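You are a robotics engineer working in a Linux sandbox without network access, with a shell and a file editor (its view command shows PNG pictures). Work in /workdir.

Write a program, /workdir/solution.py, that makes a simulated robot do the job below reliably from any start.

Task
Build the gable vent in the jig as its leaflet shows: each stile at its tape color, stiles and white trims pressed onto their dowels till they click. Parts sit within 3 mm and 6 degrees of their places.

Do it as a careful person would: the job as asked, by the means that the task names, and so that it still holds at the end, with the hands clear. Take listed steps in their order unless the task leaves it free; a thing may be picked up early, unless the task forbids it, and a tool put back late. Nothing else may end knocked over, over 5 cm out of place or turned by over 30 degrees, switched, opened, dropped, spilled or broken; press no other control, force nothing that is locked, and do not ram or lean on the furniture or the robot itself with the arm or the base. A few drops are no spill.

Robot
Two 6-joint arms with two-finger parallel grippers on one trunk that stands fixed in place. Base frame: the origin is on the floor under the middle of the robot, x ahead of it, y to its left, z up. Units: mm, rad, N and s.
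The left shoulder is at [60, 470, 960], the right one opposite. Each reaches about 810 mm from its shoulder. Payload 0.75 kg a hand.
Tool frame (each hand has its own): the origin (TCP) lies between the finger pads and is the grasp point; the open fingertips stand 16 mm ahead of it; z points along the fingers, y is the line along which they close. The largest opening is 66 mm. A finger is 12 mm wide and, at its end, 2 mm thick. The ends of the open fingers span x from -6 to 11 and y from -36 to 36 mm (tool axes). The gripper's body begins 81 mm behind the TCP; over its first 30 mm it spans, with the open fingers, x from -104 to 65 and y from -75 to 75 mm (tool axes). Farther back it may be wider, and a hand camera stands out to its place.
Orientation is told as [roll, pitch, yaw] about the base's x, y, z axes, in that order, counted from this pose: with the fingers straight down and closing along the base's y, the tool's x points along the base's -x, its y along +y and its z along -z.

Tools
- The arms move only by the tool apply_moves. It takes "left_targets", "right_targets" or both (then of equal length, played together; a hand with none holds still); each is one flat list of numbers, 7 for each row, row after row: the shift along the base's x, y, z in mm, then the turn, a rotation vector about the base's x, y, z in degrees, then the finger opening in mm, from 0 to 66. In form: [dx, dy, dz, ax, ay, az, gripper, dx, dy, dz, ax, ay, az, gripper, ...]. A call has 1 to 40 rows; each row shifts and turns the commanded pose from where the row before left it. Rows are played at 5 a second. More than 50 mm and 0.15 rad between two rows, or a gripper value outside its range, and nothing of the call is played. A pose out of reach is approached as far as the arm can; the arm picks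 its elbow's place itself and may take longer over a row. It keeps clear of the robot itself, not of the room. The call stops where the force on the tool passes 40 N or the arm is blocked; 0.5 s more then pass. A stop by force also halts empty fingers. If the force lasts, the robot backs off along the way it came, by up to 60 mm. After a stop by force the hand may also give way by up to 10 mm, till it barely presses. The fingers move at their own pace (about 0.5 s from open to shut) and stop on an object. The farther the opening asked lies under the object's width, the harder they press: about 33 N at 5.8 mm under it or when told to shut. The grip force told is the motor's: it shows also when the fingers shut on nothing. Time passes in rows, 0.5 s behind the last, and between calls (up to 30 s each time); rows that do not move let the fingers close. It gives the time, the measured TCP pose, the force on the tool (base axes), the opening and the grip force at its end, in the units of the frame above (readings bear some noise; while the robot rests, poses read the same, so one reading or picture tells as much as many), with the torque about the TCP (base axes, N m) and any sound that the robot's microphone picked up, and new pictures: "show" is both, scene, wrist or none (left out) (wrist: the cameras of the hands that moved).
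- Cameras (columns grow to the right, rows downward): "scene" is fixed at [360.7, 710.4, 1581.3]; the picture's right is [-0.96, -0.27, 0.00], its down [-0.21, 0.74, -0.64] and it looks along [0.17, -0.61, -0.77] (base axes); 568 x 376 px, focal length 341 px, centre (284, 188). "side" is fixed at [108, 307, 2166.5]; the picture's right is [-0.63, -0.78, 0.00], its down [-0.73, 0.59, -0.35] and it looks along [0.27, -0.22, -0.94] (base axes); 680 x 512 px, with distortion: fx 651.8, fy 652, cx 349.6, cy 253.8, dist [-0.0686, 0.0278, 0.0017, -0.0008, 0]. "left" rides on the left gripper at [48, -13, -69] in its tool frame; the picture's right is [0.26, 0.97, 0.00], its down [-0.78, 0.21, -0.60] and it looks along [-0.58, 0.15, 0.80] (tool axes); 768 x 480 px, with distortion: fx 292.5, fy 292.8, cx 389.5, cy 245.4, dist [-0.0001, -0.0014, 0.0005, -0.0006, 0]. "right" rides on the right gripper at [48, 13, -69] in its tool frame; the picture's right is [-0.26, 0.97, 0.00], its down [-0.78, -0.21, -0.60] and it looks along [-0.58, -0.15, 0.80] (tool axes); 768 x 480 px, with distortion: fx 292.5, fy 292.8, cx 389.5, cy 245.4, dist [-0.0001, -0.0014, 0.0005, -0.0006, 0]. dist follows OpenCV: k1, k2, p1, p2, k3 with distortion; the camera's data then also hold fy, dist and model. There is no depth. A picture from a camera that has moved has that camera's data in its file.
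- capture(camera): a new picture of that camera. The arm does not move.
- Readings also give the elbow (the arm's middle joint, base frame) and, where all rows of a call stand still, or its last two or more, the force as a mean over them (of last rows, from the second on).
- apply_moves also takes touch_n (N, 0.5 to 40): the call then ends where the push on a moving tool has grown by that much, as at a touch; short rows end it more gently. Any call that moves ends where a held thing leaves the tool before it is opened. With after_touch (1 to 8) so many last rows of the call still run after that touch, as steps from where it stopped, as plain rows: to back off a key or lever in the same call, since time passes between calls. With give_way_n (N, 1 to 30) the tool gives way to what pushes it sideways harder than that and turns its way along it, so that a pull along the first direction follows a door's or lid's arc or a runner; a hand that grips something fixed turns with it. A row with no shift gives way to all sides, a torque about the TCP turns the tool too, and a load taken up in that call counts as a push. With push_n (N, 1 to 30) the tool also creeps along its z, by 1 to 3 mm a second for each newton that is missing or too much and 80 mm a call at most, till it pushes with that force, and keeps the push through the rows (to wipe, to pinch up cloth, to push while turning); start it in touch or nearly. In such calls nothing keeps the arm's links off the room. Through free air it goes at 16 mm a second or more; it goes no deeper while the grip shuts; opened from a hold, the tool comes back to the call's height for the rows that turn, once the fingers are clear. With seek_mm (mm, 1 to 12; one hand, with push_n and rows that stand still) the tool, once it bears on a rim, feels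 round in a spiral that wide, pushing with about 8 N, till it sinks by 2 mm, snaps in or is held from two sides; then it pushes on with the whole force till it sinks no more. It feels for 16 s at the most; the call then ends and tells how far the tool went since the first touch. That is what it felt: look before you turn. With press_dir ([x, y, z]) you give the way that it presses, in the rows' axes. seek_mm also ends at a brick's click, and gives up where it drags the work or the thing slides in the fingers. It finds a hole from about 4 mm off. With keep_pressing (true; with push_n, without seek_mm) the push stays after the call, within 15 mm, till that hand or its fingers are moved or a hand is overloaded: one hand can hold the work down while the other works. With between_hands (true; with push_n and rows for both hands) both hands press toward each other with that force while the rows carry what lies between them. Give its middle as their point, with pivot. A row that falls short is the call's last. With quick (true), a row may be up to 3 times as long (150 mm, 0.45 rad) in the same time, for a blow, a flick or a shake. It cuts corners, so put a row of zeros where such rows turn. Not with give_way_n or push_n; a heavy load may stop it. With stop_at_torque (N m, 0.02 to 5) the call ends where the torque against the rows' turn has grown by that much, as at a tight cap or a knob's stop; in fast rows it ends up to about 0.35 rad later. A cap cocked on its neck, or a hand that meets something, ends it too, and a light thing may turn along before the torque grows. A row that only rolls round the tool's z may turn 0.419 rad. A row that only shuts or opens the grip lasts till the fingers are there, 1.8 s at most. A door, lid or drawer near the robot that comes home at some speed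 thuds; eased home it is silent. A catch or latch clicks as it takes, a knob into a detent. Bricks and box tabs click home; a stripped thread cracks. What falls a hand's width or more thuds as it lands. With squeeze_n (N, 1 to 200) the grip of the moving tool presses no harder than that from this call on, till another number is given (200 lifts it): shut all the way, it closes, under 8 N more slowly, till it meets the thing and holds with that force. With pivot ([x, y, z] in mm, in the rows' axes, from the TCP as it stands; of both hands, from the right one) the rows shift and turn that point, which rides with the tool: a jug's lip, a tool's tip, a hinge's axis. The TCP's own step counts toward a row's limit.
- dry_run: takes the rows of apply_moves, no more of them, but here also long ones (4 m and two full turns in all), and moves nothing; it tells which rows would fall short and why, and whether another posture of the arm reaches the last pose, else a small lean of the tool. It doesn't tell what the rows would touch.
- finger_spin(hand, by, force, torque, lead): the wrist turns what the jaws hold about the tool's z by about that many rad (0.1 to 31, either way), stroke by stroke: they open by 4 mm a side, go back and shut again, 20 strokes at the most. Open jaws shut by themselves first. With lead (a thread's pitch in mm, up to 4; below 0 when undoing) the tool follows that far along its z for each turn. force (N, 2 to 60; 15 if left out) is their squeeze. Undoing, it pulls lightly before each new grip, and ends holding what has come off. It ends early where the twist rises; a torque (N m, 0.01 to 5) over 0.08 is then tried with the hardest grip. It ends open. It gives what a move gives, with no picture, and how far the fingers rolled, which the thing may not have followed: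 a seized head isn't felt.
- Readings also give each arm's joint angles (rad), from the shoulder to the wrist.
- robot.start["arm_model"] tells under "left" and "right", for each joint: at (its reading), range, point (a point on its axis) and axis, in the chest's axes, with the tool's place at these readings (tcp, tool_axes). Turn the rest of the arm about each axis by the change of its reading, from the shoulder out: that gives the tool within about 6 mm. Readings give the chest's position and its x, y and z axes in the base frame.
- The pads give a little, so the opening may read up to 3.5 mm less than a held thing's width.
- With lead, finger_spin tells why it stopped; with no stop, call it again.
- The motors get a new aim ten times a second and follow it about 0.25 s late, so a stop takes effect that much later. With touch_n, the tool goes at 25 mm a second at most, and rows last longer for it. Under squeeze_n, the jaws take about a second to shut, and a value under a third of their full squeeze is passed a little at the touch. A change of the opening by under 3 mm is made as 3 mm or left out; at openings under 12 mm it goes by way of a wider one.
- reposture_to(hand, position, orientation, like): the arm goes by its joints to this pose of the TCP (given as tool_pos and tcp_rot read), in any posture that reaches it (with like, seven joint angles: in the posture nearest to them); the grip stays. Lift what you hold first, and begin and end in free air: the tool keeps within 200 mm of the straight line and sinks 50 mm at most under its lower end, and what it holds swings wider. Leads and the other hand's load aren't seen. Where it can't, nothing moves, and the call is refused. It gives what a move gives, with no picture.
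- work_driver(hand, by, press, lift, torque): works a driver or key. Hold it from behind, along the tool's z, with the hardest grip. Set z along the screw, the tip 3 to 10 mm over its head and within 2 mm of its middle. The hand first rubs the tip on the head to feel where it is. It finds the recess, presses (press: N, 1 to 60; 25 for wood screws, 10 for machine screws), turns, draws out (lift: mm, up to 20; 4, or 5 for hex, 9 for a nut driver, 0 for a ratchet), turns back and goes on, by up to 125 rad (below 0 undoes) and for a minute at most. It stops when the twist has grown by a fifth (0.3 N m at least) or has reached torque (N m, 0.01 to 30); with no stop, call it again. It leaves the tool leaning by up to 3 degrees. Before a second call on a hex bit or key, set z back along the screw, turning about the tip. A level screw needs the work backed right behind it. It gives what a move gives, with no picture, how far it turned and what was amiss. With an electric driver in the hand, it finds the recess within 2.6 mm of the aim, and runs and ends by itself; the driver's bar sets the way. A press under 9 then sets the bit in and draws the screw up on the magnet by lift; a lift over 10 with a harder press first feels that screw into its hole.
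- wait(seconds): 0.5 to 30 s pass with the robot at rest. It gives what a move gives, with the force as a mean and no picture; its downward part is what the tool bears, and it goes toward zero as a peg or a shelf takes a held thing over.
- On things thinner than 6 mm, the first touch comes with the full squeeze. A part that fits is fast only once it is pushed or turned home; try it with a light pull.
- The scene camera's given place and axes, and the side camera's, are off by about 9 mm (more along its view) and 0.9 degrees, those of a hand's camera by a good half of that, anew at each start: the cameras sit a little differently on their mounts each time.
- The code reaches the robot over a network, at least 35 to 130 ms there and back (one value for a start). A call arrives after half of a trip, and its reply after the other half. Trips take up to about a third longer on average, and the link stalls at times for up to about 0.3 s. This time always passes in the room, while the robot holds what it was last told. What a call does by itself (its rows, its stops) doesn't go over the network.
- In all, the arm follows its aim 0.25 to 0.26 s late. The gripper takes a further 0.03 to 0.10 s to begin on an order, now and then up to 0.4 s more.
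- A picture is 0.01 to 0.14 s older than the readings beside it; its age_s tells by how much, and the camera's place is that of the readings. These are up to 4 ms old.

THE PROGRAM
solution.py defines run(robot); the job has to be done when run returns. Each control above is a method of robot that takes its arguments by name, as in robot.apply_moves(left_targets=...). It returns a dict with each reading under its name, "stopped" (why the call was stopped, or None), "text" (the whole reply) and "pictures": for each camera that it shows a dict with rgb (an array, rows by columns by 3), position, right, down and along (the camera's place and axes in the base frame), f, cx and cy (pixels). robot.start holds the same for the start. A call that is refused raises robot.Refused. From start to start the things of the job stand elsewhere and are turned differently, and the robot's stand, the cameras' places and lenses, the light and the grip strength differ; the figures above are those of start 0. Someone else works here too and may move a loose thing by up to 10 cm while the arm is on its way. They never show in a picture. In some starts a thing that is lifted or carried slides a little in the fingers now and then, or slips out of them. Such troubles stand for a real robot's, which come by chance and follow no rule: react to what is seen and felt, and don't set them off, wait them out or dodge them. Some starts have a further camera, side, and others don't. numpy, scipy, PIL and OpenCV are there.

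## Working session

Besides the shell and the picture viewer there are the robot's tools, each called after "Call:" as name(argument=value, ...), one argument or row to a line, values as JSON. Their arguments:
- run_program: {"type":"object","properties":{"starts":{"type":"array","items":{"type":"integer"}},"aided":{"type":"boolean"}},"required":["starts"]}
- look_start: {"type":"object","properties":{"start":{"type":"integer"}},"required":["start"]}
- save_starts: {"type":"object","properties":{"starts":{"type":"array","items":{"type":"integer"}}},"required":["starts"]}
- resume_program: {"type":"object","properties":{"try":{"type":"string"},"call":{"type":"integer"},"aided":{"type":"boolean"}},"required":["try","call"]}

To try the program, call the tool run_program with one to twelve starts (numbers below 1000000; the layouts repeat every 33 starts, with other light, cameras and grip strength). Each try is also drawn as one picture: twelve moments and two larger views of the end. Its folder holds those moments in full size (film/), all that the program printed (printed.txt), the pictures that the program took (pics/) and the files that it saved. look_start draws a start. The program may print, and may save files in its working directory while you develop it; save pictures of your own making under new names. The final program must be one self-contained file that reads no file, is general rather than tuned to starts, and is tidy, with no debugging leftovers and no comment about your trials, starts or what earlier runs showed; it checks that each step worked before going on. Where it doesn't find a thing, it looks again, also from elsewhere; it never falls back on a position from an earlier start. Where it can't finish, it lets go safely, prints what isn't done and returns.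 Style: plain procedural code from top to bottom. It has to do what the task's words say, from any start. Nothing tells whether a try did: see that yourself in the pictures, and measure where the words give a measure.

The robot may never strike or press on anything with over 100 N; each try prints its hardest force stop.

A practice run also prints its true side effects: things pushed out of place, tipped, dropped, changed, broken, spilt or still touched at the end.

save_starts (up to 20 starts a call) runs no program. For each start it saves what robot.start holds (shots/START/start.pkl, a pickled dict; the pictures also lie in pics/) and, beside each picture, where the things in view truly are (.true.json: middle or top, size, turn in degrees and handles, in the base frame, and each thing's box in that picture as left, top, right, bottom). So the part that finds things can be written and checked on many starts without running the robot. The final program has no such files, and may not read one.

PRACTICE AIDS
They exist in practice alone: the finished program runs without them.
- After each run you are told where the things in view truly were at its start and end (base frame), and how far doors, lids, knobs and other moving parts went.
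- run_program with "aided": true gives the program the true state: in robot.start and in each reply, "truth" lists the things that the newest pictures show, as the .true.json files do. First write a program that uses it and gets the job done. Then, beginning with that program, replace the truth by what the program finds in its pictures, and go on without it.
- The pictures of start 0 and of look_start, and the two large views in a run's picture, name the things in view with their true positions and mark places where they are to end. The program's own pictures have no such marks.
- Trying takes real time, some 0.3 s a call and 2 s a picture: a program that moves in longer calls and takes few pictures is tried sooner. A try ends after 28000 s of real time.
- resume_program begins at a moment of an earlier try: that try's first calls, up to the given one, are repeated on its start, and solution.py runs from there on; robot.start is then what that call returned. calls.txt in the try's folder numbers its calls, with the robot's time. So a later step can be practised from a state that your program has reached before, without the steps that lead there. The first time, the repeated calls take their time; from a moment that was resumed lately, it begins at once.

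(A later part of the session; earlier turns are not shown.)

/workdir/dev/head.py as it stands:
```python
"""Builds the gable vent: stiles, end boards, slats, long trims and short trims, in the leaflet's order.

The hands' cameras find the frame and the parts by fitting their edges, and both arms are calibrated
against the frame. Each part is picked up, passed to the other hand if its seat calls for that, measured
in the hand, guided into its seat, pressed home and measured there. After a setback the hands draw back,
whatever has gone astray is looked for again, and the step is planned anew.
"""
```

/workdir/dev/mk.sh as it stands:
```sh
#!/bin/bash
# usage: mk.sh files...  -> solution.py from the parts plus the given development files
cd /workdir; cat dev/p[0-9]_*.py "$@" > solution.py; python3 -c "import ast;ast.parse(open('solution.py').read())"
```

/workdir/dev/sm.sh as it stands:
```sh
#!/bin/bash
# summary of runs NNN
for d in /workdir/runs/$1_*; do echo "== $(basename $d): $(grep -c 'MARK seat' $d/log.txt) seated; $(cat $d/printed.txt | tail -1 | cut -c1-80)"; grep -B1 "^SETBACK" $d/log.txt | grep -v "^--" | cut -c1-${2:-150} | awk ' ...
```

Call:
run_program(
  starts=[169,191,180,182,183,184,185],
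  aided=true,
)

```text
start 169: the program ran to its end; ended at 1490 s after 882 calls; force stops 0; side effects: none; picture: runs/032_start169/film.png
truly, at the start (base frame, mm): end board middle [603.0, -181.0, 773.0], turned -88.0 degrees; end board middle [637.0, -179.0, 773.0], turned -88.0 degrees; cedar slat middle [433.0, -188.0, 770.0], turned -88.0 degrees; cedar slat middle [467.0, -187.0, 770.0], turned -88.0 degrees; cedar slat middle [501.0, -185.0, 770.0], turned -88.0 degrees; cedar slat middle [535.0, -184.0, 770.0], turned -88.0 degrees; cedar slat middle [569.0, -182.0, 770.0], turned -88.0 degrees; blue taped stile middle [483.0, 273.0, 767.0], turned -4.0 degrees; green taped stile middle [525.0, 337.0, 767.0], turned 8.0 degrees; long trim middle [512.0, 409.0, 749.0], turned -2.0 degrees; long trim middle [611.0, 533.0, 749.0], turned 17.0 degrees; short trim middle [449.0, -404.0, 749.0], turned -143.0 degrees; short trim middle [619.0, -334.0, 749.0], turned 176.0 degrees; slat rack middle [535.0, -184.0, 750.0], turned -88.0 degrees; screen frame middle [530.0, 80.0, 753.0], turned -90.0 degrees
truly, at the end (base frame, mm): end board middle [531.0, -38.0, 779.0], turned -180.0 degrees; end board middle [530.0, 199.0, 779.0], turned 0.0 degrees; cedar slat middle [530.0, -1.0, 772.0], turned -180.0 degrees; cedar slat middle [531.0, 39.0, 772.0], turned -180.0 degrees; cedar slat middle [532.0, 79.0, 772.0], turned -180.0 degrees; cedar slat middle [530.0, 119.0, 772.0], turned -180.0 degrees; cedar slat middle [530.0, 159.0, 772.0], turned -180.0 degrees; blue taped stile middle [452.0, 80.0, 779.0], turned -90.0 degrees; green taped stile middle [610.0, 81.0, 779.0], turned -90.0 degrees; long trim middle [449.0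, 80.0, 805.0], turned -90.0 degrees; long trim middle [613.0, 81.0, 805.0], turned -90.0 degrees; short trim middle [531.0, -38.0, 805.0], turned 0.0 degrees; short trim middle [530.0, 199.0, 805.0], turned 0.0 degrees; slat rack middle [530.0, -185.0, 750.0], turned -89.0 degrees
DONE 0

start 191: the program ran to its end; ended at 1490 s after 849 calls; force stops 0; side effects: none; picture: runs/032_start191/film.png
truly, at the start (base frame, mm): end board middle [639.0, -233.0, 773.0], turned -90.0 degrees; end board middle [673.0, -233.0, 773.0], turned -90.0 degrees; cedar slat middle [469.0, -233.0, 770.0], turned -90.0 degrees; cedar slat middle [503.0, -233.0, 770.0], turned -90.0 degrees; cedar slat middle [537.0, -233.0, 770.0], turned -90.0 degrees; cedar slat middle [571.0, -233.0, 770.0], turned -90.0 degrees; cedar slat middle [605.0, -233.0, 770.0], turned -90.0 degrees; blue taped stile middle [575.0, 218.0, 767.0], turned 4.0 degrees; green taped stile middle [576.0, 295.0, 767.0], turned 2.0 degrees; long trim middle [608.0, 357.0, 749.0], turned -1.0 degrees; long trim middle [637.0, 491.0, 749.0], turned 6.0 degrees; short trim middle [509.0, -438.0, 749.0], turned -89.0 degrees; short trim middle [655.0, -452.0, 749.0], turned 117.0 degrees; slat rack middle [571.0, -233.0, 750.0], turned -90.0 degrees; screen frame middle [580.0, 30.0, 753.0], turned -90.0 degrees
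truly, at the end (base frame, mm): end board middle [579.0, -88.0, 779.0], turned 180.0 degrees; end board middle [579.0, 150.0, 779.0], turned 0.0 degrees; cedar slat middle [579.0, -51.0, 772.0], turned 0.0 degrees; cedar slat middle [580.0, -11.0, 772.0], turned 0.0 degrees; cedar slat middle [579.0, 69.0, 772.0], turned 0.0 degrees; cedar slat middle [580.0, 29.0, 772.0], turned 0.0 degrees; cedar slat middle [579.0, 109.0, 772.0], turned 0.0 degrees; blue taped stile middle [500.0, 31.0, 779.0], turned -90.0 degrees; green taped stile middle [658.0, 31.0, 779.0], turned -90.0 degrees; long trim middle [661.0, 31.0, 805.0], turned -90.0 degrees; long trim middle [497.0, 31.0, 805.0], turned -90.0 degrees; short trim middle [579.0, -88.0, 805.0], turned 0.0 degrees; short trim middle [579.0, 150.0, 805.0], turned 0.0 degrees; slat rack middle [564.0, -233.0, 750.0], turned -91.0 degrees
DONE 0

start 180: the program ran to its end; ended at 1410 s after 736 calls; force stops 0; side effects: none; picture: runs/032_start180/film.png
truly, at the start (base frame, mm): end board middle [509.0, -233.0, 773.0], turned -86.0 degrees; end board middle [543.0, -231.0, 773.0], turned -86.0 degrees; cedar slat middle [340.0, -244.0, 770.0], turned -86.0 degrees; cedar slat middle [374.0, -242.0, 770.0], turned -86.0 degrees; cedar slat middle [407.0, -240.0, 770.0], turned -86.0 degrees; cedar slat middle [441.0, -238.0, 770.0], turned -86.0 degrees; cedar slat middle [475.0, -235.0, 770.0], turned -86.0 degrees; blue taped stile middle [437.0, 235.0, 767.0], turned -3.0 degrees; green taped stile middle [388.0, 295.0, 767.0], turned 1.0 degrees; long trim middle [423.0, 388.0, 749.0], turned -7.0 degrees; long trim middle [513.0, 499.0, 749.0], turned -17.0 degrees; short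 trim middle [418.0, -448.0, 749.0], turned 70.0 degrees; short trim middle [655.0, -392.0, 749.0], turned -100.0 degrees; slat rack middle [441.0, -238.0, 750.0], turned -86.0 degrees; screen frame middle [430.0, 30.0, 753.0], turned -90.0 degrees
truly, at the end (base frame, mm): end board middle [431.0, -89.0, 779.0], turned 0.0 degrees; end board middle [431.0, 149.0, 779.0], turned 0.0 degrees; cedar slat middle [432.0, -52.0, 772.0], turned -180.0 degrees; cedar slat middle [431.0, -12.0, 772.0], turned -180.0 degrees; cedar slat middle [430.0, 28.0, 772.0], turned -180.0 degrees; cedar slat middle [431.0, 68.0, 772.0], turned -180.0 degrees; cedar slat middle [431.0, 108.0, 772.0], turned -180.0 degrees; blue taped stile middle [352.0, 29.0, 779.0], turned -90.0 degrees; green taped stile middle [510.0, 30.0, 779.0], turned -90.0 degrees; long trim middle [513.0, 30.0, 805.0], turned 90.0 degrees; long trim middle [349.0, 29.0, 805.0], turned 90.0 degrees; short trim middle [431.0, -89.0, 805.0], turned -180.0 degrees; short trim middle [431.0, 149.0, 805.0], turned 0.0 degrees; slat rack middle [442.0, -237.0, 750.0], turned -86.0 degrees
DONE 0

start 182: the program ran to its end; ended at 1409 s after 736 calls; force stops 0; side effects: none; picture: runs/032_start182/film.png
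truly, at the start (base frame, mm): end board middle [497.0, -305.0, 773.0], turned -95.0 degrees; end board middle [531.0, -308.0, 773.0], turned -95.0 degrees; cedar slat middle [328.0, -290.0, 770.0], turned -95.0 degrees; cedar slat middle [362.0, -293.0, 770.0], turned -95.0 degrees; cedar slat middle [396.0, -296.0, 770.0], turned -95.0 degrees; cedar slat middle [429.0, -299.0, 770.0], turned -95.0 degrees; cedar slat middle [463.0, -302.0, 770.0], turned -95.0 degrees; blue taped stile middle [414.0, 184.0, 767.0], turned 1.0 degrees; green taped stile middle [469.0, 237.0, 767.0], turned -2.0 degrees; long trim middle [420.0, 306.0, 749.0], turned 173.0 degrees; long trim middle [634.0, 396.0, 749.0], turned 177.0 degrees; short trim middle [325.0, -444.0, 749.0], turned 49.0 degrees; short trim middle [632.0, -462.0, 749.0], turned -80.0 degrees; screen frame middle [430.0, -20.0, 753.0], turned -90.0 degrees; slat rack middle [429.0, -299.0, 750.0], turned -95.0 degrees
truly, at the end (base frame, mm): end board middle [431.0, -139.0, 779.0], turned 0.0 degrees; end board middle [431.0, 98.0, 779.0], turned 0.0 degrees; cedar slat middle [431.0, -22.0, 772.0], turned 180.0 degrees; cedar slat middle [432.0, 18.0, 772.0], turned 180.0 degrees; cedar slat middle [431.0, -102.0, 772.0], turned 180.0 degrees; cedar slat middle [430.0, -62.0, 772.0], turned 180.0 degrees; cedar slat middle [431.0, 58.0, 772.0], turned 180.0 degrees; blue taped stile middle [352.0, -20.0, 779.0], turned -90.0 degrees; green taped stile middle [510.0, -20.0, 779.0], turned -90.0 degrees; long trim middle [513.0, -20.0, 805.0], turned -90.0 degrees; long trim middle [349.0, -20.0, 805.0], turned 90.0 degrees; short trim middle [431.0, -139.0, 805.0], turned 180.0 degrees; short trim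 middle [431.0, 98.0, 805.0], turned 180.0 degrees; slat rack middle [425.0, -299.0, 750.0], turned -95.0 degrees
DONE 0

start 183: the program ran to its end; ended at 1449 s after 847 calls; force stops 0; side effects: none; picture: runs/032_start183/film.png
truly, at the start (base frame, mm): end board middle [553.0, -272.0, 773.0], turned -75.0 degrees; end board middle [586.0, -263.0, 773.0], turned -75.0 degrees; cedar slat middle [389.0, -315.0, 770.0], turned -75.0 degrees; cedar slat middle [422.0, -306.0, 770.0], turned -75.0 degrees; cedar slat middle [454.0, -297.0, 770.0], turned -75.0 degrees; cedar slat middle [487.0, -289.0, 770.0], turned -75.0 degrees; cedar slat middle [520.0, -280.0, 770.0], turned -75.0 degrees; blue taped stile middle [626.0, 170.0, 767.0], turned -5.0 degrees; green taped stile middle [519.0, 233.0, 767.0], turned 0.0 degrees; long trim middle [499.0, 316.0, 749.0], turned 176.0 degrees; long trim middle [495.0, 460.0, 749.0], turned 154.0 degrees; short trim middle [407.0, -492.0, 749.0], turned 121.0 degrees; short trim middle [681.0, -471.0, 749.0], turned -103.0 degrees; slat rack middle [487.0, -289.0, 750.0], turned -75.0 degrees; screen frame middle [530.0, -20.0, 753.0], turned -90.0 degrees
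truly, at the end (base frame, mm): end board middle [531.0, -139.0, 779.0], turned 0.0 degrees; end board middle [531.0, 98.0, 779.0], turned 0.0 degrees; cedar slat middle [531.0, -103.0, 772.0], turned 0.0 degrees; cedar slat middle [530.0, -63.0, 772.0], turned 0.0 degrees; cedar slat middle [532.0, -23.0, 772.0], turned 0.0 degrees; cedar slat middle [531.0, 17.0, 772.0], turned -180.0 degrees; cedar slat middle [531.0, 57.0, 772.0], turned -180.0 degrees; blue taped stile middle [452.0, -21.0, 779.0], turned -90.0 degrees; green taped stile middle [610.0, -21.0, 779.0], turned -90.0 degrees; long trim middle [449.0, -21.0, 805.0], turned -90.0 degrees; long trim middle [613.0, -21.0, 805.0], turned 90.0 degrees; short trim middle [531.0, -139.0, 805.0], turned 0.0 degrees; short trim middle [531.0, 98.0, 805.0], turned 0.0 degrees; slat rack middle [485.0, -289.0, 750.0], turned -76.0 degrees
DONE 0

start 184: the program ran to its end; ended at 1603 s after 933 calls; force stops 0; side effects: none; picture: runs/032_start184/film.png
truly, at the start (base frame, mm): end board middle [586.0, -228.0, 773.0], turned -85.0 degrees; end board middle [620.0, -226.0, 773.0], turned -85.0 degrees; cedar slat middle [417.0, -242.0, 770.0], turned -85.0 degrees; cedar slat middle [451.0, -240.0, 770.0], turned -85.0 degrees; cedar slat middle [485.0, -237.0, 770.0], turned -85.0 degrees; cedar slat middle [519.0, -234.0, 770.0], turned -85.0 degrees; cedar slat middle [552.0, -231.0, 770.0], turned -85.0 degrees; blue taped stile middle [462.0, 288.0, 767.0], turned -3.0 degrees; green taped stile middle [475.0, 356.0, 767.0], turned -2.0 degrees; long trim middle [470.0, 410.0, 749.0], turned 1.0 degrees; long trim middle [529.0, 554.0, 749.0], turned 39.0 degrees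; short trim middle [357.0, -398.0, 749.0], turned -59.0 degrees; short trim middle [525.0, -390.0, 749.0], turned 179.0 degrees; slat rack middle [519.0, -234.0, 750.0], turned -85.0 degrees; screen frame middle [480.0, 80.0, 753.0], turned -90.0 degrees
truly, at the end (base frame, mm): end board middle [479.0, -40.0, 779.0], turned -180.0 degrees; end board middle [479.0, 198.0, 779.0], turned 0.0 degrees; cedar slat middle [480.0, -2.0, 772.0], turned -180.0 degrees; cedar slat middle [479.0, 38.0, 772.0], turned -180.0 degrees; cedar slat middle [480.0, 78.0, 772.0], turned -180.0 degrees; cedar slat middle [480.0, 118.0, 772.0], turned -180.0 degrees; cedar slat middle [479.0, 158.0, 772.0], turned -180.0 degrees; blue taped stile middle [400.0, 79.0, 779.0], turned -90.0 degrees; green taped stile middle [558.0, 79.0, 779.0], turned -90.0 degrees; long trim middle [561.0, 79.0, 805.0], turned 90.0 degrees; long trim middle [397.0, 79.0, 805.0], turned 90.0 degrees; short trim middle [479.0, -40.0, 805.0], turned 0.0 degrees; short trim middle [479.0, 198.0, 805.0], turned 180.0 degrees; slat rack middle [517.0, -234.0, 750.0], turned -85.0 degrees
DONE 0

start 185: the program ran to its end; ended at 1705 s after 925 calls; force stops 0; side effects: none; picture: runs/032_start185/film.png
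truly, at the start (base frame, mm): end board middle [583.0, -249.0, 773.0], turned -77.0 degrees; end board middle [616.0, -241.0, 773.0], turned -77.0 degrees; cedar slat middle [417.0, -287.0, 770.0], turned -77.0 degrees; cedar slat middle [450.0, -279.0, 770.0], turned -77.0 degrees; cedar slat middle [483.0, -271.0, 770.0], turned -77.0 degrees; cedar slat middle [516.0, -264.0, 770.0], turned -77.0 degrees; cedar slat middle [549.0, -256.0, 770.0], turned -77.0 degrees; blue taped stile middle [485.0, 233.0, 767.0], turned 4.0 degrees; green taped stile middle [507.0, 291.0, 767.0], turned 1.0 degrees; long trim middle [509.0, 390.0, 749.0], turned 5.0 degrees; long trim middle [518.0, 491.0, 749.0], turned -167.0 degrees; short trim middle [426.0, -462.0, 749.0], turned 50.0 degrees; short trim middle [718.0, -453.0, 749.0], turned 13.0 degrees; slat rack middle [516.0, -264.0, 750.0], turned -77.0 degrees; screen frame middle [480.0, 30.0, 753.0], turned -90.0 degrees
truly, at the end (base frame, mm): end board middle [480.0, -89.0, 779.0], turned 0.0 degrees; end board middle [480.0, 148.0, 779.0], turned 0.0 degrees; cedar slat middle [479.0, -52.0, 772.0], turned 0.0 degrees; cedar slat middle [480.0, -12.0, 772.0], turned -180.0 degrees; cedar slat middle [480.0, 28.0, 772.0], turned -180.0 degrees; cedar slat middle [480.0, 68.0, 772.0], turned -180.0 degrees; cedar slat middle [478.0, 108.0, 772.0], turned -180.0 degrees; blue taped stile middle [400.0, 29.0, 779.0], turned -90.0 degrees; green taped stile middle [558.0, 30.0, 779.0], turned -90.0 degrees; long trim middle [561.0, 30.0, 805.0], turned -90.0 degrees; long trim middle [397.0, 29.0, 805.0], turned -90.0 degrees; short trim middle [480.0, -89.0, 805.0], turned 180.0 degrees; short trim middle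 [480.0, 148.0, 805.0], turned -180.0 degrees; slat rack middle [511.0, -265.0, 750.0], turned -78.0 degrees
DONE 0
```

```bash
cd /workdir && dev/sm.sh 032; sort -k2 -n tmp/mem.txt | tail -1; sort -k3 -n tmp/mem.txt | tail -1
```

```text
== 032_start169: 13 seated; DONE 0
    long trim: the long trim is no longer where it was @ 555 198
    long trim: the long trim does not go in @ 643 227
    long trim: the long trim lies the other way up @ 715 245
== 032_start180: 13 seated; DONE 0
== 032_start182: 13 seated; DONE 0
== 032_start183: 13 seated; DONE 0
    long trim: the long trim does not go in @ 615 213
== 032_start184: 13 seated; DONE 0
    short trim: the short trim is not seen in the hand @ 745 226
    short trim: the short trim is not seen in its seat @ 793 238
    short trim: the short trim lies the other way up @ 810 249
== 032_start185: 13 seated; DONE 0
    short trim: the fingers did not close on the short trim @ 786 253
    short trim: no short trim is found @ 842 288
== 032_start191: 13 seated; DONE 0
    short trim: the fingers did not close on the short trim @ 683 226
    short trim: the short trim has slipped out of the right hand @ 765 250
07:12:59 3146 452932
07:33:58 1163 554800
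```

View /workdir/runs/032_start191/film.png

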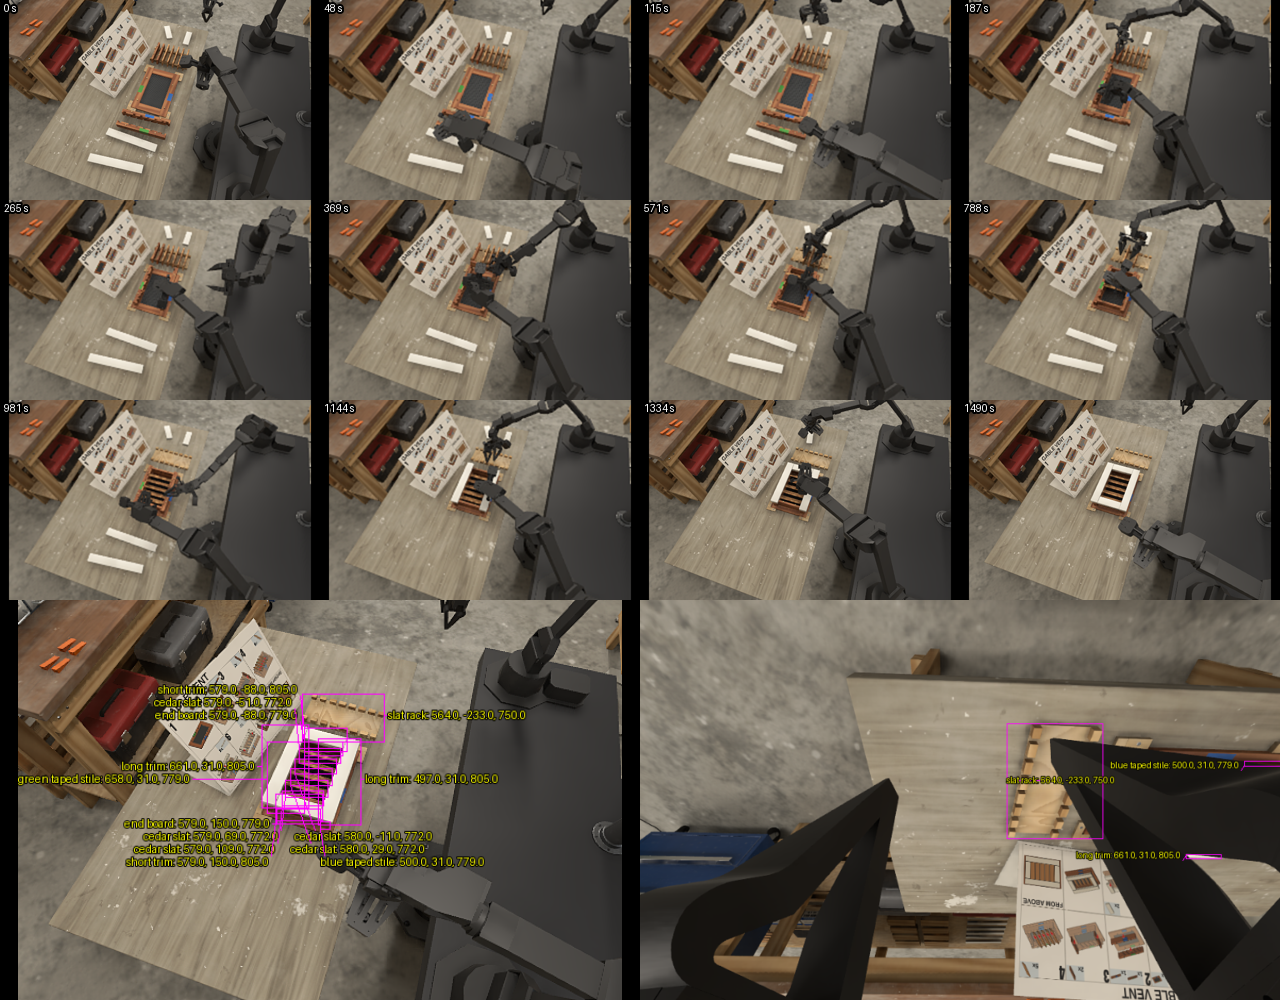

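```bash
cd /workdir && cat dev/final.sh && wc -l dev/p*.py dev/head.py && ls runs | tail -20
```

```text
#!/bin/bash
# builds the final solution.py (no development lines)
cd /workdir; python3 - <<'PY'
import glob,re,ast
s='\n\n'.join(open(f).read().strip('\n')+'\n' for f in ['dev/head.py']+sorted(glob.glob('dev/p[0-9]_*.py')))
s=''.join(l for l in s.splitlines(True) if not l.rstrip().endswith('#dev'))
s=re.sub(r'\n{4,}','\n\n\n',s).replace('"""\n\n\nfrom types','"""\n\nfrom types')
ast.parse(s); open('solution.py','w').write(s)
names=[n.name for n in ast.parse(s).body if isinstance(n,(ast.FunctionDef,ast.ClassDef))]+[t.id for n in ast.parse(s).body if isinstance(n,ast.Assign) for t in n.targets if isinstance(t,ast.Name)]
print(len(s.splitlines()),'lines; unused:',[n for n in names if len(re.findall(r'\b'+n+r'\b',s))<2 and n!='run'],'; longest',max(map(len,s.splitlines())))
PY
    66 dev/p1_geom.py
   163 dev/p2_shapes.py
   235 dev/p3_vision.py
   139 dev/p4_arm.py
   356 dev/p5_move.py
   268 dev/p6_look.py
   428 dev/p7_find.py
   278 dev/p8_plan.py
   669 dev/p9_handle.py
     7 dev/head.py
  2609 total
029_start91
030_start100
030_start102
030_start105
030_start110
031_start136
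031_start137
031_start139
031_start144
031_start157
031_start158
031_start162
031_start164
032_start169
032_start180
032_start182
032_start183
032_start184
032_start185
032_start191
```

```bash
cd /workdir && cat dev/ev.sh dev/sm.sh dev/rs.sh; dev/sm.sh 032
```

```text
#!/bin/bash
# events of a run: ev.sh NNN_startS [first line] [count] [width]
grep -v " fit \| search \| spot \| sight \| rack \[" /workdir/runs/$1/log.txt | awk '/MARK known/{p=1} p' | grep -v "hold change\|resting.*True\|holes\|closed\|slip guess\|press\|felt\|guess\|seen at\|seated at\|entry\|push at\|heard: snap\|first touch" | awk '/^SETBACK/{print "   @",$2,$3,(ENVIRON["T"]?substr($0,index($0,"[")):"");next}{print}' | cut -c1-${4:-125} | uniq | tail -n +${2:-1} | head -${3:-70}
#!/bin/bash
# summary of runs NNN
for d in /workdir/runs/$1_*; do echo "== $(basename $d): $(grep -c 'MARK seat' $d/log.txt) seated; $(cat $d/printed.txt | tail -1 | cut -c1-80)"; grep -B1 "^SETBACK" $d/log.txt | grep -v "^--" | cut -c1-${2:-150} | awk '/^SETBACK/{print "   ",prev,"@",$2,$3;next}{prev=$0}'; grep -A12 Traceback $d/log.txt | tail -4 | cut -c1-200; done
#!/bin/bash
# usage: rs.sh NNN_startS/mark main.py   (mark "-" = no resume)
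cd /workdir; dev/mk.sh dev/xlib.py $2
if [ "$1" != "-" ]; then sed -i "s#^RESUME=None#RESUME='$1'#" solution.py; grep "MARK $(basename $1) " runs/$(dirname $1)/log.txt; fi
== 032_start169: 13 seated; DONE 0
    long trim: the long trim is no longer where it was @ 555 198
    long trim: the long trim does not go in @ 643 227
    long trim: the long trim lies the other way up @ 715 245
== 032_start180: 13 seated; DONE 0
== 032_start182: 13 seated; DONE 0
== 032_start183: 13 seated; DONE 0
    long trim: the long trim does not go in @ 615 213
== 032_start184: 13 seated; DONE 0
    short trim: the short trim is not seen in the hand @ 745 226
    short trim: the short trim is not seen in its seat @ 793 238
    short trim: the short trim lies the other way up @ 810 249
== 032_start185: 13 seated; DONE 0
    short trim: the fingers did not close on the short trim @ 786 253
    short trim: no short trim is found @ 842 288
== 032_start191: 13 seated; DONE 0
    short trim: the fingers did not close on the short trim @ 683 226
    short trim: the short trim has slipped out of the right hand @ 765 250
```

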